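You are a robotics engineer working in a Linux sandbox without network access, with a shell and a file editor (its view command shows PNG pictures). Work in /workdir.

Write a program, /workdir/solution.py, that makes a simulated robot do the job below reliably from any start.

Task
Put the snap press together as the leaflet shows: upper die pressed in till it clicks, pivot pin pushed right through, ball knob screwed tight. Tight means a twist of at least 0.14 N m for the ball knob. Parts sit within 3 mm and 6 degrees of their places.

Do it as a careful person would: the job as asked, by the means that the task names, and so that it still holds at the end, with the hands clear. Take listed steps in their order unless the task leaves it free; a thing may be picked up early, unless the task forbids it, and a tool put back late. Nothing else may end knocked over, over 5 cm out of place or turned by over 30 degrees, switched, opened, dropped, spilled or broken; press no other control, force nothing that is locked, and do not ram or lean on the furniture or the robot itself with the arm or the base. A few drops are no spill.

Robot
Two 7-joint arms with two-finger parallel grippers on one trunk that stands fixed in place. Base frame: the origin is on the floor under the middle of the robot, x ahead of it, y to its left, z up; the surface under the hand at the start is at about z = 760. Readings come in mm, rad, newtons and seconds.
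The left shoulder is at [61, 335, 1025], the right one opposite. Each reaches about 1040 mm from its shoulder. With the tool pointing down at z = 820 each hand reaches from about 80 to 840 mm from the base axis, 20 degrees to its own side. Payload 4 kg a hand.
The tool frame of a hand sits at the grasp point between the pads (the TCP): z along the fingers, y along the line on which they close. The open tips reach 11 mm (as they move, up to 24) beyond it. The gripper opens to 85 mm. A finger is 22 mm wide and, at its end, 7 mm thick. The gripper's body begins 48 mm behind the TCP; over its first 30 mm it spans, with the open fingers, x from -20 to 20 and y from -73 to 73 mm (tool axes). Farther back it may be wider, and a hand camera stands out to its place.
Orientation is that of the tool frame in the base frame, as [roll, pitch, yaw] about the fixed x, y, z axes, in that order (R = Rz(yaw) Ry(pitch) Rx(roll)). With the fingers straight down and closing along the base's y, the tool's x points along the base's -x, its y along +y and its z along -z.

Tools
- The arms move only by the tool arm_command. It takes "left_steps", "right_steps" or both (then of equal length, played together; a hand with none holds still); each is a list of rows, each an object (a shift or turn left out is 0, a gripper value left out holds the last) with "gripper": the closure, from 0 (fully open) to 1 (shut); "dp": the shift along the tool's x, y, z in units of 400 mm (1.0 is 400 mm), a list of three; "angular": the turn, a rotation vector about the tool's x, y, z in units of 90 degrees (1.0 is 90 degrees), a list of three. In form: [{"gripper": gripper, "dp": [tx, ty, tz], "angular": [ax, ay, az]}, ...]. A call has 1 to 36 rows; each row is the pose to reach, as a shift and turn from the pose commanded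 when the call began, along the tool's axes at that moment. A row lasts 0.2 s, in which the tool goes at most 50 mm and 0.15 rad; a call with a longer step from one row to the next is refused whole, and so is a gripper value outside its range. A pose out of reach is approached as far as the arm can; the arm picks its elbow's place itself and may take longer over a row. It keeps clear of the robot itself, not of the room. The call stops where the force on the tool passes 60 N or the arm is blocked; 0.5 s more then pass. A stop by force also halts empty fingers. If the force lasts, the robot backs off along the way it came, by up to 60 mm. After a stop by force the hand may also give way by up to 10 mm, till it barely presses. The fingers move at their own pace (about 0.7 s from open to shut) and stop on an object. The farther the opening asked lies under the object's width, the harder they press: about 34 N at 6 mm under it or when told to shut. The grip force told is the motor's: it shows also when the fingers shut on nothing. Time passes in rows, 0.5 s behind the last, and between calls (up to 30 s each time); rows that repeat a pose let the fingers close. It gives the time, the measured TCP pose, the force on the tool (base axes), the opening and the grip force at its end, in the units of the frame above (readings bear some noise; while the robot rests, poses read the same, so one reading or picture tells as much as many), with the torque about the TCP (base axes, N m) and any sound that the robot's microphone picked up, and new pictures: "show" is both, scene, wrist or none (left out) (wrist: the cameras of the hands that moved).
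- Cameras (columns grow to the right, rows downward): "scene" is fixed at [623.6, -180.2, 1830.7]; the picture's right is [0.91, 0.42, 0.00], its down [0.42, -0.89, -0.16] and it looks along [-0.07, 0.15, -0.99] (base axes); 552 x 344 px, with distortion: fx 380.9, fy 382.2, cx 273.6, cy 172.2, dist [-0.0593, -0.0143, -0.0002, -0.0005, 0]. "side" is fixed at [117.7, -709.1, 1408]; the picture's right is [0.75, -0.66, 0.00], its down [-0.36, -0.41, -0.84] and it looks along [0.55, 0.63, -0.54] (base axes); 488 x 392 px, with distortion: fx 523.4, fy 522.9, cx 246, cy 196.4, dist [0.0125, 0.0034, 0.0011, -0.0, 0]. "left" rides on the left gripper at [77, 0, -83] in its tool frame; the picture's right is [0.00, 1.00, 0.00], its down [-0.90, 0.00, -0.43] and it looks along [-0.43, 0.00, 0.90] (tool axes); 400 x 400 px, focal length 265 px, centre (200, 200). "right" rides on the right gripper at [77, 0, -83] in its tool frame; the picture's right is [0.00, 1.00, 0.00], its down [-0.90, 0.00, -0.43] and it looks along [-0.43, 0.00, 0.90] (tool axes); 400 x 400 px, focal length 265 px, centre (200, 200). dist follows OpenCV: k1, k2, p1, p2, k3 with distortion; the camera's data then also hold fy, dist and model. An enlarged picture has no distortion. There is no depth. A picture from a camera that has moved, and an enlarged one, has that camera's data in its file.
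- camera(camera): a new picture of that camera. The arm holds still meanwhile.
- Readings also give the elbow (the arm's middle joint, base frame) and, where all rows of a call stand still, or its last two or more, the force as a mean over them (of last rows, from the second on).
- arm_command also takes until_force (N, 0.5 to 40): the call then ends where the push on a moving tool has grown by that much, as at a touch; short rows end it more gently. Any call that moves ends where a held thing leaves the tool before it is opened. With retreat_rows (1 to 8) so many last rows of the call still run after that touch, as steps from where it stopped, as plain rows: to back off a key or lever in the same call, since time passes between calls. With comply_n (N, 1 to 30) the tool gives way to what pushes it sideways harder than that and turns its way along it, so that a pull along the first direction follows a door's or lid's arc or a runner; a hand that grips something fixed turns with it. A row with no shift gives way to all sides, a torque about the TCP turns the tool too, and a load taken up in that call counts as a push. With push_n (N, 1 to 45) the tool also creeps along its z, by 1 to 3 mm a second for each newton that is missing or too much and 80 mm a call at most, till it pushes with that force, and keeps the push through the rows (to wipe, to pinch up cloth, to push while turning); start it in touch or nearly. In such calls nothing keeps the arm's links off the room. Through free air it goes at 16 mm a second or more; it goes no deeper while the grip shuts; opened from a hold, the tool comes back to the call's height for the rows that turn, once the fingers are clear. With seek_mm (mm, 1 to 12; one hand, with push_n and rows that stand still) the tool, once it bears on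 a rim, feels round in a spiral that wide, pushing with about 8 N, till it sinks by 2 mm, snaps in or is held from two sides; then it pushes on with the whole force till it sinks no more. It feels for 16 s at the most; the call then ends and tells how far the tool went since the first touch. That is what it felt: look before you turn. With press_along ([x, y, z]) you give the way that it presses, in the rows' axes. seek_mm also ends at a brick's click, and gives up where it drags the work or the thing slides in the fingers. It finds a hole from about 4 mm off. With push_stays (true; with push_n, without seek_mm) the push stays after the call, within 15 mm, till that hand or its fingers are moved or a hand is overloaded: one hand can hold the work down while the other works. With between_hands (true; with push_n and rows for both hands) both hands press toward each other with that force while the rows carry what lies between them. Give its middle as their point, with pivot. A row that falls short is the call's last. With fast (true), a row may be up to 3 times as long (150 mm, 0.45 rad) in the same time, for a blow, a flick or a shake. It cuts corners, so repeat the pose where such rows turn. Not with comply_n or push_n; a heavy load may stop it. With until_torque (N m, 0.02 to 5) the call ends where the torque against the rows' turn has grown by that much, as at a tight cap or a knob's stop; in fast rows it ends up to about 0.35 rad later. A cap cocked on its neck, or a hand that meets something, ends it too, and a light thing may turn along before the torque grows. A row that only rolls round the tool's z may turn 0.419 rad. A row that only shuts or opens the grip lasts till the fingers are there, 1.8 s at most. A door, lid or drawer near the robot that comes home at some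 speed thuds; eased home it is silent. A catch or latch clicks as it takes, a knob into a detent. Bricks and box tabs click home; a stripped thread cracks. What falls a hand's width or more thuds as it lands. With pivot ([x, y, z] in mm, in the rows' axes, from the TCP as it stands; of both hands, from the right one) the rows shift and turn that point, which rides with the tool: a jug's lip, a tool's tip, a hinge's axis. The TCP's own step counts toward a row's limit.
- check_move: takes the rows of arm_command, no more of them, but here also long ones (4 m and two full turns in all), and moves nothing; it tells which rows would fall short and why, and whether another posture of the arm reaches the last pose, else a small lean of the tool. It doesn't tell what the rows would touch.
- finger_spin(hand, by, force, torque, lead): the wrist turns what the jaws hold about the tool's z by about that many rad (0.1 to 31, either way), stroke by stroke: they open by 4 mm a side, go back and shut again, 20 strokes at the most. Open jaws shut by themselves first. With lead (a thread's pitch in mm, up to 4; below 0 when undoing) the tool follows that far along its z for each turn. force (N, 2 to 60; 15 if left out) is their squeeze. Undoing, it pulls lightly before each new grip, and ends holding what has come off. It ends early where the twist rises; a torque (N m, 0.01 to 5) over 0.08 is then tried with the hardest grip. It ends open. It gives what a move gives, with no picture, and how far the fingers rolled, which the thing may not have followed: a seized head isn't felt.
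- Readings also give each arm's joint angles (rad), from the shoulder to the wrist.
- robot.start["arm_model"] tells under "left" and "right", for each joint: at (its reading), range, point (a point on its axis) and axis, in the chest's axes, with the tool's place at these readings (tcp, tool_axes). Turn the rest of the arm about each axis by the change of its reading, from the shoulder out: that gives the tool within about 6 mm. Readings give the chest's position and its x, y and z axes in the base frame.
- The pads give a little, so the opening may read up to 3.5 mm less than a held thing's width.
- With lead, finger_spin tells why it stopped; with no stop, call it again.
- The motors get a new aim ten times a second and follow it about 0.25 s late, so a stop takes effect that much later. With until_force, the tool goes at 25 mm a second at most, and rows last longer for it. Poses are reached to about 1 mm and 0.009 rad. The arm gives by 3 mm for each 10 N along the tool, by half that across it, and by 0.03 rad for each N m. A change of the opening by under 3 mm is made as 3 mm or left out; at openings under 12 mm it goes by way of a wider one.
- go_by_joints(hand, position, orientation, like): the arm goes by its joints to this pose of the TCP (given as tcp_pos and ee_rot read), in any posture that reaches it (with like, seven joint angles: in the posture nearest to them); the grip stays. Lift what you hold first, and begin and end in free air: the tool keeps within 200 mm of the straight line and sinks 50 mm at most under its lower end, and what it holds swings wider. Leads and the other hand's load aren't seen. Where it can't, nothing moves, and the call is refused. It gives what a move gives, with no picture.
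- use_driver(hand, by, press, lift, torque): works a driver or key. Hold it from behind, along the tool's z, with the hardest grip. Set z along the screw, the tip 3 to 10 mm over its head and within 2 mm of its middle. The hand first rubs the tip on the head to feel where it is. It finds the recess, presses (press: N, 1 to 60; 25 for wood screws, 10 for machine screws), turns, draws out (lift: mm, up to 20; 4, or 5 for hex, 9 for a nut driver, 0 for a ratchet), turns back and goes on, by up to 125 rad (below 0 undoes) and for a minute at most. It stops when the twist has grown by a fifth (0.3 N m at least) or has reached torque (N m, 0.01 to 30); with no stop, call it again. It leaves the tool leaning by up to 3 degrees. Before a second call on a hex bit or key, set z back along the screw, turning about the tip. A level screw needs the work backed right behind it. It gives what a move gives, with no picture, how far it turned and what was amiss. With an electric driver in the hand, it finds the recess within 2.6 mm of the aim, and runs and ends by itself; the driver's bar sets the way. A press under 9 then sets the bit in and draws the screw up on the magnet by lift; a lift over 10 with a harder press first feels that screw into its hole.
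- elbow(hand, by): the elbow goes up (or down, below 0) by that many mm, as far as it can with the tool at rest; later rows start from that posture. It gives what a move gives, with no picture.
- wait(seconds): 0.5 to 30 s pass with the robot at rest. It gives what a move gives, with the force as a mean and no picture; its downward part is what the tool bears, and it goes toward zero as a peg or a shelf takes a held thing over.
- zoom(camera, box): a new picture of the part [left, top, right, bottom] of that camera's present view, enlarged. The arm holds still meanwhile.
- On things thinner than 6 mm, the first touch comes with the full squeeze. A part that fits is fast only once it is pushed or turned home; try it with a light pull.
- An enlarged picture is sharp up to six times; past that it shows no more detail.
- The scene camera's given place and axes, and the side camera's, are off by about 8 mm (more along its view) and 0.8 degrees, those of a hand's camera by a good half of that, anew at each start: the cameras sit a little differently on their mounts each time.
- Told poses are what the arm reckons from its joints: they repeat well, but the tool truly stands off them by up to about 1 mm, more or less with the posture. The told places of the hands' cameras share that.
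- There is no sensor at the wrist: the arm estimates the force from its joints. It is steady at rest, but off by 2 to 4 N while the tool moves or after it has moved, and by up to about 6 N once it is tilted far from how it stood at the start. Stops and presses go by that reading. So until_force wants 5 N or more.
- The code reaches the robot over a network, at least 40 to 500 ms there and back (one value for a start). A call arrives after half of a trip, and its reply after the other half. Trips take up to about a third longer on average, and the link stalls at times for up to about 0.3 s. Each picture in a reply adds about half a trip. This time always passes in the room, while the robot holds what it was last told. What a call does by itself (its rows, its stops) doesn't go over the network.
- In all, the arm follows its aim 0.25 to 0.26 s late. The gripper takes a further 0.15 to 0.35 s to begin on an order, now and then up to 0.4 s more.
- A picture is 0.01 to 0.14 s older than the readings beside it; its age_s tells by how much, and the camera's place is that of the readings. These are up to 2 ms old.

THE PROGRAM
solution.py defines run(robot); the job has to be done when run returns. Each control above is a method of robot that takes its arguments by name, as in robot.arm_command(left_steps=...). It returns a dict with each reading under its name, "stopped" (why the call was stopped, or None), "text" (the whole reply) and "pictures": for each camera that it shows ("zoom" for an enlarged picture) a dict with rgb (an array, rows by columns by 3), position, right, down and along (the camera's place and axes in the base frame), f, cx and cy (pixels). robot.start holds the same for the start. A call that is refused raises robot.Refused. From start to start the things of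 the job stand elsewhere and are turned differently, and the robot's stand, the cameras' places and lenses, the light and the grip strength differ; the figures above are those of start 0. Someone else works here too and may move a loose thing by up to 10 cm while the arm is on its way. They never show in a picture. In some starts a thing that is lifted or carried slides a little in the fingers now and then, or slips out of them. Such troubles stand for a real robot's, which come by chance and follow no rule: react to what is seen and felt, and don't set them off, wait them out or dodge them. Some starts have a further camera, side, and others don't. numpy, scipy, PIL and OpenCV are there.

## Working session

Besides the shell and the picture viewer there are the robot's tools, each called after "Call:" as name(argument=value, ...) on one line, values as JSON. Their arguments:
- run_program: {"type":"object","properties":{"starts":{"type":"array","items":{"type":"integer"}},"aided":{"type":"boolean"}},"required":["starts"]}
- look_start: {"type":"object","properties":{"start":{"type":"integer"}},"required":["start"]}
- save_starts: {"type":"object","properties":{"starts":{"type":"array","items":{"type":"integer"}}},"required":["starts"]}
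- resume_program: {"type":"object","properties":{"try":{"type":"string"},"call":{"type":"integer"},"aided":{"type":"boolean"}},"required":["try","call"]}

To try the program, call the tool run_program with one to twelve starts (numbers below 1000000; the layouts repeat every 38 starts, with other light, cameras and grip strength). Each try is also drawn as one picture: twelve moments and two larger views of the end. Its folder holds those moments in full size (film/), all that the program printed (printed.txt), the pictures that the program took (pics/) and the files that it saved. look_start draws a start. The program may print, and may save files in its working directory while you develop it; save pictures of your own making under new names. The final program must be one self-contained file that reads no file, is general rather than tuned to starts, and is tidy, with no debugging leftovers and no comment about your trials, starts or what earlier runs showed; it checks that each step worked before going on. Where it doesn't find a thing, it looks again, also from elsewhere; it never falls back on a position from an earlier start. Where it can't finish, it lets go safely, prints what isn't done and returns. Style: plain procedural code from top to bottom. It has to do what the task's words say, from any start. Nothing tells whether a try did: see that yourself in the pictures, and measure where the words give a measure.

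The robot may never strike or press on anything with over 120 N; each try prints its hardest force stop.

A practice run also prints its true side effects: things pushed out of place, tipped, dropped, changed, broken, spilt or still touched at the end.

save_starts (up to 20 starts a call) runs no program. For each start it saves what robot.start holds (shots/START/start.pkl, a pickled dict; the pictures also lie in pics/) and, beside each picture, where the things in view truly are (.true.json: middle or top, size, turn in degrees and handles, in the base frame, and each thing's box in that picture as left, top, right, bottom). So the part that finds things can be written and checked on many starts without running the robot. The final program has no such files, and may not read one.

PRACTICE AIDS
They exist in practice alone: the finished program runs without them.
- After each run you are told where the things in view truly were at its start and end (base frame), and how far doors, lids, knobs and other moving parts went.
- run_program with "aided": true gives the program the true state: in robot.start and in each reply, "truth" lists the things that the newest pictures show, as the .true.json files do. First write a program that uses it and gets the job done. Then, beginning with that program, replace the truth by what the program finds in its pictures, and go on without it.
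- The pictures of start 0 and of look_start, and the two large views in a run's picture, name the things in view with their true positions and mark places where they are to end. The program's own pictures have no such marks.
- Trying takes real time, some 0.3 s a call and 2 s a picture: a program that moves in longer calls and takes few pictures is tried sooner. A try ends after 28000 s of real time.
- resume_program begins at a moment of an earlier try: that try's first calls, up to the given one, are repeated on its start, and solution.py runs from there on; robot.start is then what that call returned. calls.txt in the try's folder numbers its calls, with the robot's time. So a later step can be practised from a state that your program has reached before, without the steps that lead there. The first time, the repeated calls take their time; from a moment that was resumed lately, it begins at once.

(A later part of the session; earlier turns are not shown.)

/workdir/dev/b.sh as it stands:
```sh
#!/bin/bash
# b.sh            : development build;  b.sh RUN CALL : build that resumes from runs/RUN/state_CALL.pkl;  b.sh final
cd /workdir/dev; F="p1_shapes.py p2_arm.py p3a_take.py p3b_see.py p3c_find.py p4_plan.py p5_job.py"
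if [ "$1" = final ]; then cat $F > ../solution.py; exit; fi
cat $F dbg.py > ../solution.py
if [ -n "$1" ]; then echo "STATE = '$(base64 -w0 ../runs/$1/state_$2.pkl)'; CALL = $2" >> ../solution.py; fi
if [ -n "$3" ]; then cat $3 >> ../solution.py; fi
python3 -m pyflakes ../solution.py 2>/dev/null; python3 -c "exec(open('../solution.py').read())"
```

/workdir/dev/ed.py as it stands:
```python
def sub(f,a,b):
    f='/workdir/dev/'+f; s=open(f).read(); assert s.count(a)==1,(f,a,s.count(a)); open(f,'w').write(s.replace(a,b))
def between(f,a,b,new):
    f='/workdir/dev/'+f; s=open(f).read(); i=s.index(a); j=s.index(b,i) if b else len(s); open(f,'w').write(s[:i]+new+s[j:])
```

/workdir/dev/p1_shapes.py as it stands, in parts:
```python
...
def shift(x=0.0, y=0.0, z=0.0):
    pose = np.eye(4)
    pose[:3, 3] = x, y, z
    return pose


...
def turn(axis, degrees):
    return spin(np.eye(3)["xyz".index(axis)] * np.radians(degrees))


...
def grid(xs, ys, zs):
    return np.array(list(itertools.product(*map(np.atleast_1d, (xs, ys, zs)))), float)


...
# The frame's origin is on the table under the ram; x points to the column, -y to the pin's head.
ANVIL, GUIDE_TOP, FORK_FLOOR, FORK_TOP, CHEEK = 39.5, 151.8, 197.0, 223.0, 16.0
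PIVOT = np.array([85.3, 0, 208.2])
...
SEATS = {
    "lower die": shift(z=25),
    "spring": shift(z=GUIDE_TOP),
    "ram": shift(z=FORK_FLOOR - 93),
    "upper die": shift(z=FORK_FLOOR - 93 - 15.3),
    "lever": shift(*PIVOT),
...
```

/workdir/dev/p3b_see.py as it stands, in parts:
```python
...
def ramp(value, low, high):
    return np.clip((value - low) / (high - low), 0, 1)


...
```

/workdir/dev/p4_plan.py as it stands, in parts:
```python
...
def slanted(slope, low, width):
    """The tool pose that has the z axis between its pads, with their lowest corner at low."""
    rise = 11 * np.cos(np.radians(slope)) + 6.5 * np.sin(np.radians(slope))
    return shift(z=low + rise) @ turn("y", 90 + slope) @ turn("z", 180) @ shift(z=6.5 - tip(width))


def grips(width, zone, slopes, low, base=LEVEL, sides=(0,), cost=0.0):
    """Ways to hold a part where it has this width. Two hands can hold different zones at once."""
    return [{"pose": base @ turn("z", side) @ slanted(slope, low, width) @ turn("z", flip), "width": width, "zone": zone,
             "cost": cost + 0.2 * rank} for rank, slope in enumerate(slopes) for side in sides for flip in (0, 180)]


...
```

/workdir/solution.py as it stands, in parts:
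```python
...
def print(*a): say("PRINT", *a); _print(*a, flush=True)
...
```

```bash
cd /workdir/dev; ./b.sh final; cd ..; python3 -m pyflakes solution.py; wc solution.py; awk 'length>145' solution.py | wc -l; grep -n -i -E "open\(|pickle|truth|imwrite|trial|start [0-9]|run [0-9]|debug|print\(" solution.py; sed -n 1,94p dev/p1_shapes.py; cat dev/p3a_take.py
```

```text
  2385  15146 116384 solution.py
2
2375:            print(f"{step}: {trouble}")
2384:            print(trouble)
2385:    print(f"Not done: {', '.join(left)}." if left else "The press is put together.")
"""Put the snap press together as its leaflet shows.

Poses are 4 x 4 matrices, lengths are in mm. Every thing is a few convex solids; the same
solids serve to find it in the pictures and to keep the arms clear of it.
"""
import functools
import itertools

import cv2
import numpy as np
from scipy.sparse.csgraph import dijkstra
from scipy.spatial import ConvexHull
from scipy.spatial.distance import cdist
from scipy.spatial.transform import Rotation

TABLE = 760.0
HANDS = ("left", "right")
OTHER = {"left": "right", "right": "left"}
SIDE = {"left": 1, "right": -1}

link = {}      # the robot and its newest readings
arms = {}      # hand -> its kinematic model
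eyes = {}      # camera -> correction of its told pose
things = {}    # name -> pose of each thing that stands on the table
fitted = {}    # name -> pose, in the frame's axes, of each part that is in the press
held = {}      # hand -> (name, pose in the tool's axes, width between the pads)
chance = np.random.default_rng(0)


class Setback(Exception):
    """A step went amiss and has to be taken up again."""


# ---------------------------------------------------------------- poses

inv = np.linalg.inv
norm = np.linalg.norm


def shift(x=0.0, y=0.0, z=0.0):
    pose = np.eye(4)
    pose[:3, 3] = x, y, z
    return pose


def spin(vector):
    pose = np.eye(4)
    pose[:3, :3] = Rotation.from_rotvec(vector).as_matrix()
    return pose


def turn(axis, degrees):
    return spin(np.eye(3)["xyz".index(axis)] * np.radians(degrees))


def unit(vector):
    return vector / norm(vector, axis=-1, keepdims=True)


def placed(pose, points):
    """The points, carried by a pose or by each of a stack of poses."""
    return np.asarray(points, float) @ pose[..., :3, :3].swapaxes(-1, -2) + pose[..., None, :3, 3]


def rotation_of(pose):
    return Rotation.from_matrix(pose[..., :3, :3]).as_rotvec()


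def heading(pose):
    return np.degrees(np.arctan2(pose[1, 0], pose[0, 0]))


def degrees_between(a, b):
    return np.degrees(np.arccos(np.clip(np.sum(a * b, -1), -1, 1)))


def raised(pose, height):
    return shift(z=height) @ pose


LEVEL, FLAT, DOWN = np.eye(4), turn("y", 90), turn("y", 180)


# ---------------------------------------------------------------- shapes

DIAGONALS = unit(np.array([d for d in itertools.product((-1.0, 0, 1), repeat=3) if any(d)]))
UP = (0, 0, 1)


def circle(radius, z, count=36):
    angle = np.arange(count) * 2 * np.pi / count
    return np.c_[radius * np.cos(angle), radius * np.sin(angle), np.full(count, float(z))]




# ---------------------------------------------------------------- taking pictures

WORK_AREA = grid(np.arange(300, 851, 50), np.arange(-400, 401, 50), TABLE)


def told_pose(picture):
    pose = shift(*picture["position"])
    pose[:3, :3] = Rotation.from_matrix(np.array([picture[key] for key in ("right", "down", "along")]).T).as_matrix()
    return pose


def whole_robot():
    centres, radii = zip(*(body_balls(hand, posture(hand), hand_balls(opening(hand))) for hand in HANDS))
    return np.c_[np.concatenate(centres, 1)[0], np.concatenate(radii)]


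def enlarged(camera, box):
    picture = call("zoom", camera=camera, box=[float(edge) for edge in box])["pictures"]["zoom"]
    return {"camera": camera, "told": told_pose(picture), "f": picture["f"], "rgb": picture["rgb"],
            "centre": np.array([picture["cx"], picture["cy"]]), "robot": whole_robot(), "nudge": np.eye(4)}


def eye_of(view):
    return view["told"] @ eyes[view["camera"]] @ view["nudge"]


def pixels(view, points):
    local = placed(inv(eye_of(view)), points)
    return view["centre"] - 0.5 + view["f"] * local[..., :2] / np.maximum(local[..., 2:], 1)


def shoot(hand, points, margin):
    """A picture by the hand's camera that just takes in these points."""
    local = placed(inv(tool(hand) @ CAMERA @ eyes[hand]), points)
    spots = 200 + 265 * local[:, :2] / np.maximum(local[:, 2:], 1)
    half = np.clip(np.ptp(spots, axis=0).max() / 2 + 265 * margin / max(local[:, 2].mean(), 1), 34, 200)
    middle = np.clip((spots.min(0) + spots.max(0)) / 2, half, 400 - half)
    return enlarged(hand, np.r_[middle - half, middle + half])


def ball_shade(eye, points, balls):
    """How far the line from the eye to each point stays off each ball."""
    rays, centres = points - eye, balls[:, :3] - eye
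    lengths = norm(rays, axis=-1, keepdims=True)
    along = rays / lengths @ centres.T
    nearest = np.clip(along, 0, lengths)
    return np.sqrt(np.maximum((centres ** 2).sum(1) - 2 * nearest * along + nearest ** 2, 0)) - balls[:, 3]


def solid_shade(eye, points, piece, skip):
    """Whether a solid hides each point from the eye, not counting the last skip mm."""
    rays = unit(eye - points)
    room, closing = piece["reach"] - 0.15 - points @ piece["normals"].T, rays @ piece["normals"].T
    crossing = room / np.where(abs(closing) < 1e-9, 1e-9, closing)
    enter = np.where(closing <= -1e-9, crossing, skip).max(1)
    leave = np.where(closing > -1e-9, crossing, norm(eye - points, axis=1, keepdims=True)).min(1)
    return leave > enter


def hidden(eye, points, poses, skip, own=None):
    """Whether any solid but their own hides each of the points from the eye."""
    pieces = [(pose, piece) for name, pose in poses.items() for piece in SHAPES[name]["solids"] if piece is not own]
    balls = np.array([np.r_[(pose @ piece["middle"])[:3], piece["radius"]] for pose, piece in pieces]).reshape(-1, 4)
    shaded = np.zeros(len(points), bool)
    for (pose, piece), near in zip(pieces, (ball_shade(eye, points, balls) < 0).T):
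        near = near & ~shaded
        if near.any():
            shaded[near] = solid_shade(placed(inv(pose), [eye])[0], placed(inv(pose), points[near]), piece, skip)
    return shaded


def park(hand):
    """Take the hand out of the other's way and out of the scene camera's view."""
    eye = told_pose(link["pictures"]["scene"])[:3, 3]
    spots = np.array([shift(x, SIDE[hand] * y, z) @ turn("z", angle) @ DOWN
                      for x, y, z in ((340, 480, 1100), (220, 600, 1050), (330, 650, 1020)) for angle in range(0, 360, 60)])
    angles = best_postures(hand, spots[:, None], scene(), robot_balls(hand))[0]
    centres, radii = body_balls(hand, angles, tool_balls(hand))
    shade = [np.mean(ball_shade(eye, WORK_AREA, np.c_[balls, radii]).min(1) < 10) for balls in centres]
    if norm(spots[:, :3, 3] - tool(hand)[:3, 3], axis=1).min() > 20:
        go_to_best(hand, spots, 30 * np.array(shade))
    arms[hand].setdefault("parked", posture(hand))


def overview(zoom=3):
    """The scene camera's picture of the work area, put together from enlarged ones."""
    whole = call("camera", camera="scene")["pictures"]["scene"]
    height, width = whole["rgb"].shape[:2]
    size = (width * zoom, height * zoom)
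    view = {"camera": "scene", "told": told_pose(whole), "f": whole["f"] * zoom, "robot": whole_robot(),
            "centre": np.array([whole["cx"], whole["cy"]]) * zoom, "nudge": np.eye(4)}

    def lens(f, centre):
        return np.array([[f, 0, centre[0] - 0.5], [0, f, centre[1] - 0.5], [0, 0, 1]])

    wide = lens(whole["f"], (whole["cx"], whole["cy"]))
    wide[1, 1] = whole.get("fy", whole["f"])
    maps = cv2.initUndistortRectifyMap(wide, np.array(whole.get("dist", np.zeros(5))), None,
                                       lens(view["f"], view["centre"]), size, cv2.CV_32FC1)
    rgb = cv2.remap(whole["rgb"], *maps, cv2.INTER_CUBIC).astype(np.float32)
    tiles = np.floor(pixels(view, WORK_AREA) / (width, height)).astype(int)
    for column, row in itertools.product(range(zoom), repeat=2):
        if (tiles == (column, row)).all(1).sum() > 2:
            part = enlarged("scene", np.array([column * width, row * height, (column + 1) * width, (row + 1) * height]) / zoom)
            warp = lens(view["f"], view["centre"]) @ (inv(view["told"]) @ part["told"])[:3, :3] @ inv(lens(part["f"], part["centre"]))
            sharp = cv2.warpPerspective(part["rgb"], warp, size, borderMode=cv2.BORDER_REPLICATE).astype(np.float32)
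            inside = cv2.warpPerspective(np.ones((height, width), np.uint8), warp, size, flags=cv2.INTER_NEAREST) > 0
            rgb[inside] = sharp[inside] * np.median((rgb[inside] + 1) / (sharp[inside] + 1), axis=0)
    view["rgb"] = rgb.clip(0, 255).astype(np.uint8)
    return view


def go_and_look(hand, points, distances, slopes=(35, 50, 65, 80), unlike=(), prefer=None):
    """Bring the hand's camera where it sees these points, from another side than the views in unlike."""
    points = np.asarray(points, float)
    middle = points.mean(0)
    cameras = np.array([shift(*middle) @ turn("z", side) @ turn("y", 90 + slope) @ turn("z", roll - 90) @ shift(z=-distance)
                        for side in range(0, 360, 20) for slope in slopes for distance in distances
                        for roll in (0, 90, 180, 270)])
    poses = cameras @ inv(CAMERA)
    poses = poses[all_postures(hand, poses)[3]]
    other = OTHER[hand]
    centres, radii = body_balls(other, posture(other), hand_balls(opening(other)))
    spots, index = np.unique((poses @ CAMERA)[:, :3, 3].round(1), axis=0, return_inverse=True)
    extra = np.zeros(len(spots))
    for k, eye in enumerate(spots):
        extra[k] = 6 * np.mean(hidden(eye, points, scene(), 25) | (ball_shade(eye, points, np.c_[centres[0], radii]).min(1) < 0))
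        for view in unlike:
            apart = degrees_between(unit(middle - eye), unit(middle - eye_of(view)[:3, 3]))
            extra[k] += 4 * max(0, 1 - min(apart, 180 - apart) / 55)
        if prefer is not None:
            extra[k] += prefer(unit(middle - eye))
    return len(poses) > 0 and go_to_best(hand, poses, extra[index.ravel()])
python3.13: No module named pyflakes
```

```bash
cd /workdir; cat dev/p3c_find.py; python3 - <<'E'
import re,ast
s=open('/workdir/solution.py').read(); t=ast.parse(s)
names=[n.name for n in t.body if isinstance(n,(ast.FunctionDef,ast.ClassDef))]+[x.id for n in t.body if isinstance(n,ast.Assign) for tt in n.targets for x in ast.walk(tt) if isinstance(x,ast.Name)]
print([n for n in names if len(re.findall(r'\b'+n+r'\b',s))<2], [n for n in set(names) if names.count(n)>1])
E
```

```text
# ---------------------------------------------------------------- finding and measuring the parts

# How far a pose may be off, in mm along and degrees about its axes.
FIRM = np.array([1.5, 1.5, 0.3, 0.1, 0.1, 0.4])
GRIPPED = np.array([3, 0.8, 3, 2, 7, 2])
CLAMPED = np.array([3, 0.5, 3, 0.1, 7, 0.1])
PERCHED = np.array([0.4, 2, 2, 0.1, 0.1, 0.1])
SEATED = np.array([1.5, 1.5, 2.5, 1.5, 1.5, 1.5])
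FORKED = np.array([1.5, 1.2, 0.6, 0.5, 0.5, 1.2])
PINNED = np.array([0.4, 1.2, 0.2, 0.5, 0.06, 1.2])
CLOSE_UP = {"distances": (190, 260), "slopes": (12, 25, 40, 60)}


def spot(name, view, ruled_out=()):
    """The thing's likeliest pose in a wide view, and how well the view bears it out."""
    if "top" not in view:
        view["top"] = table_top(view)
    known = {other: pose for other, pose in scene([name]).items() if name != "frame" or other not in fitted}
    free = ~covered(view, rivals(name, known) + [(name, pose) for pose in ruled_out]) & (view["top"] | (name == "leaflet"))
    middle, tall = np.array([650, -60]), name in ("leaflet", "frame")
    for reach in (520, 200)[:1 + tall]:
        middle = middle_of(name, candidates(name, view, middle, reach, free)[0][1])
    return recognise(name, [view], middle, 40 if tall else 15, known)


def survey(view, names):
    """Place those of these things that the scene camera's view doesn't show where they were."""
    for name in names:
        before = support(name, scene(), view)[0] if name in things else 0
        if before < 0.6:
            pose, share = spot(name, view)
            if share > max(before, 0.55 * (name in SEATS)):
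                things[name] = pose


def novelties(view):
    """Points on the table where the scene camera shows something new that no known thing explains, the plainest first."""
    first, eye = link["first view"], eye_of(view)
    ratio = cv2.GaussianBlur(np.log((view["rgb"] + np.float32(12)) / (first["rgb"] + np.float32(12))), (0, 0), 1.2)
    broad = cv2.medianBlur((cv2.resize(ratio, None, fx=0.25, fy=0.25) * 100 + 128).clip(0, 255).astype(np.uint8), 21)
    ratio -= (cv2.resize(broad, ratio.shape[1::-1]) - np.float32(128)) / 100
    new = ramp(norm(ratio, axis=2), 0.2, 0.5) * ramp(sum(colours(view)[colour] for colour in ("grey", "red", "brass")), 0, 0.5)
    new *= ~covered(view, [(name, pose) for name, pose in scene().items() if name in SEATS])
    _, labels, _, middles = cv2.connectedComponentsWithStats((cv2.GaussianBlur(new, (0, 0), 4) > 0.2).astype(np.uint8))
    rays = np.c_[(middles[1:] + 0.5 - view["centre"]) / view["f"], np.ones(len(middles) - 1)] @ eye[:3, :3].T
    points = eye[:3, 3] + rays * (TABLE + 15 - eye[2, 3]) / rays[:, 2:]
    sizes = np.bincount(labels.ravel(), new.ravel())[1:] * ((eye[2, 3] - TABLE) / view["f"]) ** 2
    sizes *= ball_shade(eye[:3, 3], points, np.r_[view["robot"], first["robot"]]).min(1) > 25
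    sizes *= cdist(points, WORK_AREA).min(1) < 200
    return [points[k] for k in np.argsort(-sizes)[:3] if sizes[k] > 50]


def loose_parts():
    return [name for name in LOOKS if name in SEATS and name not in fitted and name not in [part[0] for part in held.values()]]


def look(points, margin, views=(), distances=(220, 290), slopes=(40, 55, 70, 85), hands=HANDS):
    """A view of the points from another side than the given views, by a hand that can get there, or None."""
    for hand in sorted(hands, key=lambda hand: (hand in held, norm(arms[hand]["shoulder"] - points.mean(0)))):
        if len(hands) > 1:
            park(OTHER[hand])
        if go_and_look(hand, points, distances, slopes, views):
            return shoot(hand, points, margin)
    return None


def sweep():
    """Views of the whole work area by the hands' cameras."""
    for y, x in itertools.product((0, -300, 300), (440, 720)):
        if view := look(grid((x - 20, x + 20), (y - 20, y + 20), TABLE), 190, (), (430, 500), (62, 75, 88)):
            yield view


def clear_overview():
    for hand in HANDS:
        park(hand)
    return overview()


def find_frame(whole):
    """Place the frame by the scene camera's view or, failing that, by the hands' cameras."""
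    for view in itertools.chain([whole], sweep()):
        pose, share = spot("frame", view)
        if share > 0.45:
            things["frame"] = pose
            return
    raise Setback("the frame was not found")


def calibrate_hand(hand):
    """Correct the told place of the hand's camera by views of the frame from afar and from near."""
    tried, sights = [], []
    for _ in range(6):
        if len(sights) < 3 and (view := look(corners("frame", things["frame"])[::5], 5, tried, (300, 380), (35, 50, 65, 80), [hand])):
            tried.append(view)
            sights += [view] * sight_frame(view)
    if not sights:
        raise Setback(f"the {hand} camera doesn't see the frame")
    things["frame"] = calibrate(sights)
    for _ in range(2):
        head = placed(things["frame"], grid((-20, 60), (-20, 20), (115, 165)))
        view = look(head, 50, sights[3:], (150, 190), (20, 35, 50, 65), [hand])
        if view and align(view, things, things["frame"], ASKEW / 2):
            sights.append(view)
    things["frame"] = calibrate(sights)
    park(hand)


def survey_all(view, but=None):
    """Place all that stands on the table, large things first."""
    names = [name for name in ("leaflet", *["frame"] * ("frame" not in things), *loose_parts()) if name != but]
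    survey(view, names)
    add_cradle()
    add_rack(view)
    survey(view, [name for name in names if name == "knob"] + ["rest"])


def get_bearings():
    """Find the frame and all round it, and use the frame to correct the cameras' told places."""
    whole = clear_overview()
    things.clear()
    survey_all(whole)
    if "frame" not in things or support("frame", things, whole)[0] < 0.45:
        find_frame(whole)
    for hand in HANDS:
        calibrate_hand(hand)
    if sight_frame(whole):
        eyes["scene"], whole["nudge"] = eyes["scene"] @ whole["nudge"], LEVEL
    for name in set(things) - {"frame"}:
        del things[name]
    survey_all(whole)
    link["first view"] = {key: whole[key] for key in ("rgb", "robot")}
    for name in loose_parts():
        if name not in things:
            any(examine(name, guess) for guess in leads(name))
    link["places"] = np.array([middle_of(name, things[name])[:2] for name in things if name != "leaflet"])


def update_neighbours(name, views):
    """Correct what stands round the part by these views of it."""
    balls = part_balls(name, raised(things[name], 100))
    for other in [other for other in things if other not in (name, "frame", "lever")]:
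        if room_gap(balls[:, :3], balls[:, 3], {other: raised(things[other], 100)}, 70) < 70:
            known = scene([other])
            if other in SEATS:
                seen, share = recognise(other, views, middle_of(other, things[other]), 20, known, [things[other]])
            else:
                seen = refined(other, things[other], views, known, STANDING / 2)
                share = borne_out(other, {**known, other: seen}, views)[0]
            if share > 0.7:
                things[other] = seen
    add_cradle()


def examine(name, guess):
    """Look for the part round a guessed pose from two sides, or three if it lies in an odd way; gives whether it is there."""
    views, pose, share = [], guess, 0
    things[name] = guess
    for finder, enough in ((recognise, 1), (recognise, 0.8), (recognise_fallen, 0.75)):
        close = share > 0.6 and finder is recognise
        views += filter(None, [look(corners(name, pose if close else guess), 45 if close else 70, views)])
        if views:
            pose, share = finder(name, views, middle_of(name, guess), 40, scene([name]), [pose if share else guess])
        if share > 0.55:
            things[name] = pose
            add_rack(views[-1])
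        may_have_rolled = name == "knob" and finder is recognise and share > 0 and pose[2, 3] < TABLE + 13
        if share > max(enough, 0.92 * may_have_rolled):
            update_neighbours(name, views)
            return True
    del things[name]
    return False


def leads(name):
    """Poses round which the part may be: where it was last seen, then what the scene camera shows, then the hands' cameras."""
    if name in things:
        yield things[name]
    whole, ruled_out = clear_overview(), []
    survey_all(whole, but=name)
    for point in novelties(whole):
        pose, share = recognise(name, [whole], point, 60 if name == "lever" else 15, scene())
        yield pose if share > 0.7 else shift(*point[:2]) @ laid(name, LEVEL)
    for view in itertools.chain([whole] * 2, sweep()):
        pose, share = spot(name, view, ruled_out)
        if share:
            ruled_out.append(pose)
            yield pose


def locate(name):
    if not any(examine(name, guess) for guess in leads(name)):
        raise Setback(f"the {name} was not found")


def measure(name, expected, axes, spread, views):
    """The pose of a part near the press, found together with the frame's, or None if it isn't about there."""
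    poses = {**scene(), name: expected}
    free = {"frame": (things["frame"], FIRM, things["frame"])}
    if name == "knob" and "lever" in fitted:
        seat = things["frame"] @ SEATS["lever"]
        free["lever"] = seat, PINNED, seat
    for base, (origin, play, _) in free.items():
        poses[base] = snap(base, poses, views, origin, 1.3 * play)
    for view in views:
        share, length = support("frame", poses, view)
        if share < 0.65 and length > 80:
            align(view, poses, poses["frame"], ASKEW * (0.5, 0.5, 0.4, 0.3, 0.3, 0.4))
    poses = fit(views, poses, free, (1.5, 1))
    share, length = borne_out("frame", poses, views)
    if share < 0.42 and length > 200:
        raise Setback("the frame isn't where it was")
    best, most = None, 0.525
    for wider in (np.ones(6), np.repeat((0.4, 2.5), 3), np.full(6, 2.5)):
        if most < 0.9:
            poses[name] = best[name] if best and wider[0] < 1 else expected
            for part in (1, 0.6, 0.3):
                poses[name] = snap(name, poses, views, axes, spread * wider * part)
            poses = fit(views, poses, {**free, name: (axes, spread * wider.max(), expected)}, (1.5, 1, 0.7, 0.5))
            if (share := borne_out(name, poses, views)[0]) > most:
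                best, most = dict(poses), share + 0.05
    if best:
        things["frame"] = best["frame"]
        if "lever" in free:
            fitted["lever"] = inv(best["frame"]) @ best["lever"]
    return best and best[name]


def measure_held(hand, views, loose=False):
    """Correct the held part's pose in the hand by these views; gives whether they show it."""
    name, carried, width = held[hand]
    spread = PERCHED if loose else CLAMPED if name == "ram" else GRIPPED
    pose = measure(name, tool(hand) @ carried, tool(hand) @ shift(z=tip(width) - 7), spread, views)
    if pose is not None:
        held[hand] = name, inv(tool(hand)) @ pose, width
    return pose is not None


def as_told(view, pose):
    """A pose found with this view, as the arm that took the view reckons it."""
    return view["told"] @ eyes[view["camera"]] @ inv(eye_of(view)) @ pose


def last_look(hand, name):
    """The part's pose as this hand reckons it, seen just before the hand goes for it."""
    view = shoot(hand, corners(name, scene()[name]), 20)
    pose = refined(name, scene()[name], [view], scene([name]), FIRM * (1, 1, 1.5, 1, 1, 2))
    if support(name, {**scene(), name: pose}, view)[0] < 0.4:
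        raise Setback(f"the {name} is no longer where it was")
    return as_told(view, pose)
['FORK_TOP'] []
```

```bash
cd /workdir/dev; python3 - <<'E'
import sys; sys.path.insert(0,'.')
from ed import *
sub('p1_shapes.py','ANVIL, GUIDE_TOP, FORK_FLOOR, FORK_TOP, CHEEK = 39.5, 151.8, 197.0, 223.0, 16.0','ANVIL, GUIDE_TOP, FORK_FLOOR, CHEEK = 39.5, 151.8, 197.0, 16.0')
E
cat > lint.py <<'E'
import dis,builtins,ast
s=open('/workdir/solution.py').read(); g={}; c=compile(s,'s','exec'); exec(c,g)
def walk(c):
    for i in dis.get_instructions(c):
        if i.opname=='LOAD_GLOBAL' and i.argval not in g and not hasattr(builtins,i.argval): print('undefined',c.co_name,i.argval)
    for k in c.co_consts:
        if hasattr(k,'co_code'): walk(k)
walk(c)
for f in ast.parse(s).body:
    if isinstance(f,ast.FunctionDef):
        st={n.id for n in ast.walk(f) if isinstance(n,ast.Name) and isinstance(n.ctx,ast.Store)}|{a.arg for a in f.args.args}
        ld={n.id for n in ast.walk(f) if isinstance(n,ast.Name) and isinstance(n.ctx,ast.Load)}
        if st-ld-{'_'}: print('unused',f.name,st-ld-{'_'})
for k,l in enumerate(s.split('\n')):
    if len(l)>140: print(k+1,len(l))
E
./b.sh final; python3 lint.py; sed -n '/^def find_way/,/^def short_swings/p' p2_arm.py | head -48
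```

```text
178 155
833 144
1145 141
1514 141
1542 146
1667 143
def find_way(hand, start, goal, obstacles):
    """Postures from start to goal between which the arm can swing freely, or None. A part is carried low."""
    balls, others = tool_balls(hand), robot_balls(hand)

    def gaps(angles):
        centres, radii = body_balls(hand, angles, balls)
        return np.minimum(room_gap(centres, radii, obstacles), ball_gap(centres, radii, others))

    ends = np.array([start, goal])
    end_gaps = gaps(ends)

    def free(angles):
        away = abs(angles[:, None] - ends).max(-1)
        return gaps(angles) >= np.minimum(24, (end_gaps - 2 + 40 * away).min(1))

    moves = [(25, 0), (70, 0), (0, 70), (160, 30), (280, 0), *chance.uniform((0, 40), (140, 200), (6, 2))]
    retreats = [raised(pose, up) @ shift(z=-back) for pose in forward(arms[hand], ends)[0] for up, back in moves]
    nodes = np.vstack([exact_postures(hand, np.array(retreats), np.repeat(ends, len(moves), 0)),
                       start + chance.random((70, 1)) * (goal - start) + chance.normal(0, 0.45, (70, 7)),
                       low_postures(hand, start, goal) if hand in held else ends[:0]])
    nodes = np.clip(nodes, *(arms[hand]["range"] + (0.1, -0.1)).T)
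    nodes = np.r_[ends, nodes[free(nodes)]]
    weights = (1.5, 1.5, 1, 1, 0.6, 0.6, 0.3)
    lengths = cdist(nodes * weights, nodes * weights) + 0.1
    if hand in held:
        risks = fall_risk(hand, ((nodes + nodes[:, None]) / 2).reshape(-1, 7), goal).reshape(lengths.shape)
        lengths *= 1 + np.maximum(0, (4 * risks + risks.diagonal() + risks.diagonal()[:, None]) / 6)
    cleared = set()
    for _ in range(1500):
        before = dijkstra(lengths, indices=1, return_predecessors=True)[1]
        if before[0] < 0:
            break
        way = [0]
        while way[-1] != 1:
            way.append(before[way[-1]])
        for a, b in zip(way, way[1:]):
            if (a, b) not in cleared:
                line = np.linspace(nodes[a], nodes[b], 3 + int(norm((nodes[a] - nodes[b]) * weights) / 0.04))
                if not (free(line[2::5]).all() and free(line).all()):
                    lengths[a, b] = lengths[b, a] = 0
                    break
                cleared.add((a, b))
        else:
            return nodes[way]
    return None


def short_swings(hand, start, goal):
```

```bash
cd /workdir; sed -n '178p;833p;1145p;1514p;1542p;1667p' solution.py
```

```text
    "rest": shape([grid((-75, 75), (-35, 35), (0, 8))] + [grid((x - 5.75, x + 5.75), (y - 3.75, y + 3.75), (8, 16)) for x in (-55, 55) for y in (-11, 11)],
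            "green": green, "steel": steel * ramp(light, -0.9, -0.45), "dark": dark, "grey": np.maximum(steel, dark), "red": ramp(a, 0.35, 0.6),
                scores += near.take(np.ravel_multi_index((direction_of(normals), rows, columns), near.shape)[:, None] + moves).mean(0)[index]
    return [grip for slope in slopes for grip in grips(width, zone, (0,), -11, shift(z=z) @ turn("y", slope) @ shift(x=depth - 6.5), cost=6)]
TURNS = {name: np.array([turn("z", angle) for angle in range(0, 360, {"lever": 360, "ram": 90, "lower die": 4}.get(name, 15))]) for name in SEATS}
    tips = [shift(x=(11 * np.sin(np.radians(slope)) - 6.5 * np.cos(np.radians(slope))) * (slope < 90)) @ slanted(slope, 0, 0) @ turn("z", flip)
```

```bash
cd /workdir/dev; python3 - <<'E'
import sys; sys.path.insert(0,'.')
from ed import *
sub('p1_shapes.py','''(0, 8))] + [grid((x - 5.75, x + 5.75), (y - 3.75, y + 3.75), (8, 16)) for x in (-55, 55) for y in (-11, 11)],''','''(0, 8))]
                  + [grid((x - 5.75, x + 5.75), (y - 3.75, y + 3.75), (8, 16)) for x in (-55, 55) for y in (-11, 11)],''')
sub('p3b_see.py','''"dark": dark, "grey": np.maximum(steel, dark), "red": ramp(a, 0.35, 0.6),''','''"dark": dark,
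            "grey": np.maximum(steel, dark), "red": ramp(a, 0.35, 0.6),''')
sub('p4_plan.py','''    return [grip for slope in slopes for grip in grips(width, zone, (0,), -11, shift(z=z) @ turn("y", slope) @ shift(x=depth - 6.5), cost=6)]''','''    bases = [shift(z=z) @ turn("y", slope) @ shift(x=depth - 6.5) for slope in slopes]
    return [grip for base in bases for grip in grips(width, zone, (0,), -11, base, cost=6)]''')
sub('p4_plan.py','''.get(name, 15))]) for name in SEATS}''','''.get(name, 15))])
         for name in SEATS}''')
sub('p4_plan.py','''* (slope < 90)) @ slanted(slope, 0, 0) @ turn("z", flip)
            for slope in (90, 70, 50, 35, 20, 3) for flip in (0, 180)]''','''* (slope < 90))
            @ slanted(slope, 0, 0) @ turn("z", flip) for slope in (90, 70, 50, 35, 20, 3) for flip in (0, 180)]''')
E
./b.sh final; python3 lint.py; cp ../solution.py final_a.py; md5sum ../solution.py
```

```text
1147 141
6e78c4e60556c15d2c958ed6c71e8271  ../solution.py
```

Call:
run_program(starts=[28,29,30,31,32,33,34,35,36,37], aided=false)

```text
start 28: the program ran to its end; ended at 1672 s after 886 calls; force stops 0; side effects: press spring on the floor; picture: runs/054_start28/film.png
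truly, at the start (base frame, mm): 
truly, at the end (base frame, mm): 
spring: the spring slipped out of the fingers
spring: the spring was not found
spring: the spring was not found
spring: the spring was not found
spring: the spring was not found
spring: the spring was not found
spring: the spring was not found
spring: the spring was not found
spring: the spring was not found
Not done: spring, ram, upper die, lever, pin, knob, tightening, straightening.

start 29: the program ran to its end; ended at 1877 s after 931 calls; force stops 0; side effects: none; picture: runs/054_start29/film.png
truly, at the start (base frame, mm): snap press frame middle [628.0, -14.0, 872.0], turned -127.0 degrees; lower die middle [657.0, 225.0, 775.0], turned -85.0 degrees; return spring middle [551.0, 253.0, 776.0], turned -30.0 degrees; square ram middle [712.0, 241.0, 812.0], turned -107.0 degrees; press lever middle [463.0, 35.0, 777.0], turned -106.0 degrees; pivot pin middle [675.0, -217.0, 778.0], turned -100.0 degrees; upper die middle [616.0, 133.0, 772.0], turned -127.0 degrees; ball knob middle [685.0, 155.0, 804.0], turned -107.0 degrees; lever rest middle [423.0, -172.0, 768.0], turned -108.0 degrees; die rack middle [698.0, 198.0, 779.0], turned -107.0 degrees; pin cradle middle [683.0, -219.0, 769.0], turned -100.0 degrees
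truly, at the end (base frame, mm): snap press frame middle [628.0, -14.0, 872.0], turned -127.0 degrees; lower die middle [646.0, 11.0, 801.0], turned -123.0 degrees; return spring middle [647.0, 11.0, 928.0], turned -38.0 degrees; square ram middle [647.0, 10.0, 910.0], turned -127.0 degrees; press lever middle [648.0, 13.0, 974.0], turned -127.0 degrees; pivot pin middle [592.0, -55.0, 968.0], turned -127.0 degrees; upper die middle [647.0, 10.0, 860.0], turned 49.0 degrees; ball knob middle [707.0, 91.0, 997.0], turned -143.0 degrees; interfacing sheet middle [612.0, -663.0, 760.0], its own corners [[758.0, -889.0, 760.0], [855.0, -562.0, 760.0], [472.0, -445.0, 760.0], [375.0, -772.0, 761.0]], 100% lying open
The press is put together.

start 30: the program ran to its end; ended at 1662 s after 943 calls; force stops 0; side effects: none; picture: runs/054_start30/film.png
truly, at the start (base frame, mm): snap press frame middle [653.0, -126.0, 872.0], turned -82.0 degrees; lower die middle [742.0, 135.0, 786.0], turned -101.0 degrees; return spring middle [525.0, -145.0, 776.0], turned -152.0 degrees; square ram middle [750.0, 180.0, 812.0], turned -101.0 degrees; press lever middle [510.0, -322.0, 777.0], turned -100.0 degrees; pivot pin middle [647.0, -325.0, 778.0], turned -76.0 degrees; upper die middle [599.0, 45.0, 772.0], turned -114.0 degrees; ball knob middle [734.0, 91.0, 804.0], turned -101.0 degrees; die rack middle [742.0, 135.0, 779.0], turned -101.0 degrees; lever rest middle [473.0, -272.0, 768.0], turned -108.0 degrees
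truly, at the end (base frame, mm): snap press frame middle [653.0, -126.0, 872.0], turned -82.0 degrees; lower die middle [648.0, -97.0, 801.0], turned -127.0 degrees; return spring middle [650.0, -96.0, 928.0], turned -163.0 degrees; square ram middle [649.0, -96.0, 910.0], turned -173.0 degrees; press lever middle [649.0, -95.0, 974.0], turned -82.0 degrees; pivot pin middle [657.0, -181.0, 968.0], turned -82.0 degrees; upper die middle [649.0, -96.0, 860.0], turned -93.0 degrees; ball knob middle [636.0, 3.0, 997.0], turned -123.0 degrees; interfacing sheet middle [662.0, -763.0, 760.0], its own corners [[809.0, -989.0, 760.0], [906.0, -662.0, 760.0], [522.0, -544.0, 760.0], [425.0, -872.0, 761.0]], 100% lying open
The press is put together.

start 31: the program ran to its end; ended at 1642 s after 972 calls; force stops 0; side effects: none; picture: runs/054_start31/film.png
truly, at the start (base frame, mm): snap press frame middle [631.0, -83.0, 872.0], turned -66.0 degrees; lower die middle [701.0, 150.0, 786.0], turned -109.0 degrees; return spring middle [537.0, 149.0, 776.0], turned -121.0 degrees; square ram middle [715.0, 193.0, 812.0], turned -109.0 degrees; press lever middle [438.0, -175.0, 785.0], turned -111.0 degrees; pivot pin middle [547.0, -259.0, 778.0], turned -96.0 degrees; upper die middle [492.0, 79.0, 772.0], turned -76.0 degrees; ball knob middle [686.0, 108.0, 804.0], turned -109.0 degrees; lever rest middle [432.0, -191.0, 768.0], turned -111.0 degrees; pin cradle middle [555.0, -261.0, 769.0], turned -96.0 degrees; die rack middle [701.0, 150.0, 779.0], turned -109.0 degrees
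truly, at the end (base frame, mm): snap press frame middle [631.0, -83.0, 872.0], turned -66.0 degrees; lower die middle [619.0, -56.0, 801.0], turned -131.0 degrees; return spring middle [619.0, -56.0, 928.0], turned -97.0 degrees; square ram middle [619.0, -56.0, 910.0], turned -66.0 degrees; press lever middle [618.0, -53.0, 974.0], turned -66.0 degrees; pivot pin middle [651.0, -134.0, 968.0], turned -66.0 degrees; upper die middle [619.0, -56.0, 860.0], turned 157.0 degrees; ball knob middle [578.0, 37.0, 997.0], turned -115.0 degrees; interfacing sheet middle [612.0, -713.0, 760.0], its own corners [[759.0, -939.0, 760.0], [856.0, -612.0, 760.0], [472.0, -494.0, 760.0], [375.0, -822.0, 761.0]], 100% lying open
spring: the fingers missed the spring
The press is put together.

start 32: the program ran to its end; ended at 2303 s after 1366 calls; force stops 0; side effects: none; picture: runs/054_start32/film.png
truly, at the start (base frame, mm): snap press frame middle [610.0, -91.0, 872.0], turned 78.0 degrees; lower die middle [639.0, 120.0, 786.0], turned -96.0 degrees; return spring middle [456.0, 205.0, 776.0], turned 71.0 degrees; square ram middle [643.0, 165.0, 812.0], turned -96.0 degrees; press lever middle [448.0, -12.0, 777.0], turned -128.0 degrees; pivot pin middle [514.0, -293.0, 778.0], turned -117.0 degrees; upper die middle [533.0, 147.0, 772.0], turned -83.0 degrees; ball knob middle [634.0, 76.0, 804.0], turned -96.0 degrees; lever rest middle [373.0, -222.0, 768.0], turned -108.0 degrees; pin cradle middle [522.0, -298.0, 769.0], turned -117.0 degrees; die rack middle [639.0, 120.0, 779.0], turned -96.0 degrees
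truly, at the end (base frame, mm): snap press frame middle [615.0, -90.0, 872.0], turned 81.0 degrees; lower die middle [610.0, -120.0, 801.0], turned -141.0 degrees; return spring middle [612.0, -119.0, 928.0], turned 51.0 degrees; square ram middle [611.0, -119.0, 910.0], turned -99.0 degrees; press lever middle [462.0, 48.0, 777.0], turned -127.0 degrees; pivot pin middle [514.0, -293.0, 778.0], turned -117.0 degrees; upper die middle [380.0, -710.0, 771.0], turned -12.0 degrees; ball knob middle [634.0, 75.0, 804.0], turned -96.0 degrees; pin cradle middle [522.0, -298.0, 769.0], turned -117.0 degrees; lever rest middle [373.0, -222.0, 768.0], turned -108.0 degrees
lower die: the lower die slipped out of the fingers
upper die: the upper die slipped out of the fingers
upper die: the right arm fell short
upper die: the upper die slipped out of the fingers
upper die: the right arm met something
upper die: the upper die was not found
upper die: the upper die was not found
upper die: the upper die was not found
upper die: the upper die was not found
upper die: the upper die was not found
Not done: upper die, lever, pin, knob, tightening, straightening.

start 33: the program ran to its end; ended at 1729 s after 987 calls; force stops 0; side effects: none; picture: runs/054_start33/film.png
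truly, at the start (base frame, mm): snap press frame middle [651.0, 105.0, 872.0], turned -149.0 degrees; lower die middle [592.0, 274.0, 775.0], turned 138.0 degrees; return spring middle [427.0, 314.0, 776.0], turned 120.0 degrees; square ram middle [599.0, 348.0, 812.0], turned -51.0 degrees; press lever middle [689.0, -269.0, 777.0], turned 137.0 degrees; pivot pin middle [811.0, 17.0, 778.0], turned -55.0 degrees; upper die middle [525.0, 142.0, 772.0], turned -99.0 degrees; ball knob middle [655.0, 278.0, 804.0], turned -51.0 degrees; lever rest middle [668.0, -141.0, 768.0], turned -63.0 degrees
truly, at the end (base frame, mm): snap press frame middle [651.0, 105.0, 872.0], turned -149.0 degrees; lower die middle [677.0, 120.0, 801.0], turned -3.0 degrees; return spring middle [678.0, 119.0, 928.0], turned -148.0 degrees; square ram middle [677.0, 120.0, 910.0], turned -59.0 degrees; press lever middle [679.0, 122.0, 974.0], turned -149.0 degrees; pivot pin middle [603.0, 80.0, 968.0], turned -149.0 degrees; upper die middle [677.0, 120.0, 860.0], turned -22.0 degrees; ball knob middle [763.0, 173.0, 997.0], turned -98.0 degrees
spring: the fingers missed the spring
The press is put together.

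start 34: the program ran to its end; ended at 1662 s after 1009 calls; force stops 0; side effects: none; picture: runs/054_start34/film.png
truly, at the start (base frame, mm): snap press frame middle [719.0, -18.0, 872.0], turned -93.0 degrees; lower die middle [669.0, 261.0, 775.0], turned -176.0 degrees; return spring middle [568.0, 295.0, 776.0], turned -33.0 degrees; square ram middle [738.0, 312.0, 812.0], turned -96.0 degrees; press lever middle [480.0, -188.0, 785.0], turned 44.0 degrees; pivot pin middle [640.0, -170.0, 778.0], turned -87.0 degrees; upper die middle [529.0, 165.0, 772.0], turned -77.0 degrees; ball knob middle [729.0, 223.0, 804.0], turned -96.0 degrees; lever rest middle [473.0, -122.0, 768.0], turned -108.0 degrees; pin cradle middle [648.0, -170.0, 769.0], turned -87.0 degrees
truly, at the end (base frame, mm): snap press frame middle [719.0, -18.0, 872.0], turned -93.0 degrees; lower die middle [721.0, 12.0, 801.0], turned 135.0 degrees; return spring middle [721.0, 13.0, 928.0], turned -94.0 degrees; square ram middle [721.0, 12.0, 910.0], turned -93.0 degrees; press lever middle [721.0, 15.0, 974.0], turned -94.0 degrees; pivot pin middle [713.0, -72.0, 968.0], turned -94.0 degrees; upper die middle [721.0, 12.0, 860.0], turned 99.0 degrees; ball knob middle [728.0, 113.0, 997.0], turned -129.0 degrees; interfacing sheet middle [662.0, -613.0, 760.0], its own corners [[809.0, -839.0, 760.0], [906.0, -512.0, 760.0], [522.0, -394.0, 760.0], [425.0, -722.0, 761.0]], 100% lying open
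lever: the lever slipped out of the fingers
The press is put together.

start 35: the program ran to its end; ended at 1637 s after 965 calls; force stops 0; side effects: none; picture: runs/054_start35/film.png
truly, at the start (base frame, mm): 
truly, at the end (base frame, mm): snap press frame middle [563.0, -4.0, 872.0], turned -135.0 degrees; lower die middle [584.0, 17.0, 801.0], turned -102.0 degrees; return spring middle [584.0, 18.0, 928.0], turned -121.0 degrees; square ram middle [585.0, 17.0, 910.0], turned -135.0 degrees; press lever middle [586.0, 19.0, 974.0], turned -135.0 degrees; pivot pin middle [523.0, -41.0, 968.0], turned -135.0 degrees; upper die middle [585.0, 17.0, 860.0], turned 148.0 degrees; ball knob middle [655.0, 89.0, 997.0], turned -97.0 degrees
The press is put together.

start 36: the program ran to its end; ended at 1892 s after 1065 calls; force stops 0; side effects: none; picture: runs/054_start36/film.png
truly, at the start (base frame, mm): snap press frame middle [665.0, -167.0, 872.0], turned -50.0 degrees; lower die middle [747.0, 80.0, 786.0], turned -113.0 degrees; return spring middle [646.0, 226.0, 776.0], turned -165.0 degrees; square ram middle [765.0, 122.0, 812.0], turned -113.0 degrees; press lever middle [654.0, -489.0, 777.0], turned -179.0 degrees; pivot pin middle [578.0, -323.0, 778.0], turned -144.0 degrees; upper die middle [619.0, 43.0, 772.0], turned -132.0 degrees; ball knob middle [730.0, 39.0, 804.0], turned -113.0 degrees; lever rest middle [473.0, -322.0, 768.0], turned -108.0 degrees; pin cradle middle [583.0, -330.0, 769.0], turned -144.0 degrees
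truly, at the end (base frame, mm): snap press frame middle [666.0, -167.0, 872.0], turned -50.0 degrees; lower die middle [646.0, -145.0, 801.0], turned -130.0 degrees; return spring middle [645.0, -144.0, 928.0], turned -169.0 degrees; square ram middle [646.0, -144.0, 910.0], turned -140.0 degrees; press lever middle [645.0, -143.0, 974.0], turned -50.0 degrees; pivot pin middle [699.0, -211.0, 968.0], turned -50.0 degrees; upper die middle [646.0, -144.0, 860.0], turned -31.0 degrees; ball knob middle [582.0, -68.0, 997.0], turned -114.0 degrees; lever rest middle [473.0, -322.0, 768.0], turned -108.0 degrees
spring: the spring slipped out of the fingers
upper die: the upper die slipped out of the fingers
The press is put together.

start 37: the program ran to its end; ended at 2001 s after 1200 calls; force stops 0; side effects: none; picture: runs/054_start37/film.png
truly, at the start (base frame, mm): 
truly, at the end (base frame, mm): snap press frame middle [656.0, -126.0, 872.0], turned 108.0 degrees; lower die middle [665.0, -155.0, 801.0], turned -77.0 degrees; return spring middle [666.0, -155.0, 928.0], turned -103.0 degrees; square ram middle [665.0, -155.0, 910.0], turned -72.0 degrees; press lever middle [665.0, -157.0, 974.0], turned 108.0 degrees; pivot pin middle [642.0, -73.0, 968.0], turned -74.0 degrees; upper die middle [665.0, -155.0, 860.0], turned -68.0 degrees; ball knob middle [695.0, -250.0, 997.0], turned -140.0 degrees; interfacing sheet middle [662.0, -763.0, 760.0], its own corners [[808.0, -989.0, 760.0], [905.0, -662.0, 760.0], [522.0, -545.0, 760.0], [425.0, -872.0, 761.0]], 100% lying open
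ram: the spring doesn't show under the ram
The press is put together.
```

```bash
cd /workdir; cd runs; ls 054_start28 054_start28/pics | head -30; ls 054_start28/pics | wc -l; ls 054_start32/pics | wc -l
```

```text
054_start28:
calls.txt
film
film.png
pics
printed.txt
solution.py

054_start28/pics:
000_left.json
000_left.png
000_right.json
000_right.png
000_scene.json
000_scene.png
000_side.json
000_side.png
006_scene.json
006_scene.png
007_zoom.json
007_zoom.png
008_zoom.json
008_zoom.png
009_zoom.json
009_zoom.png
010_zoom.json
010_zoom.png
011_zoom.json
011_zoom.png
018_zoom.json
510
602
```

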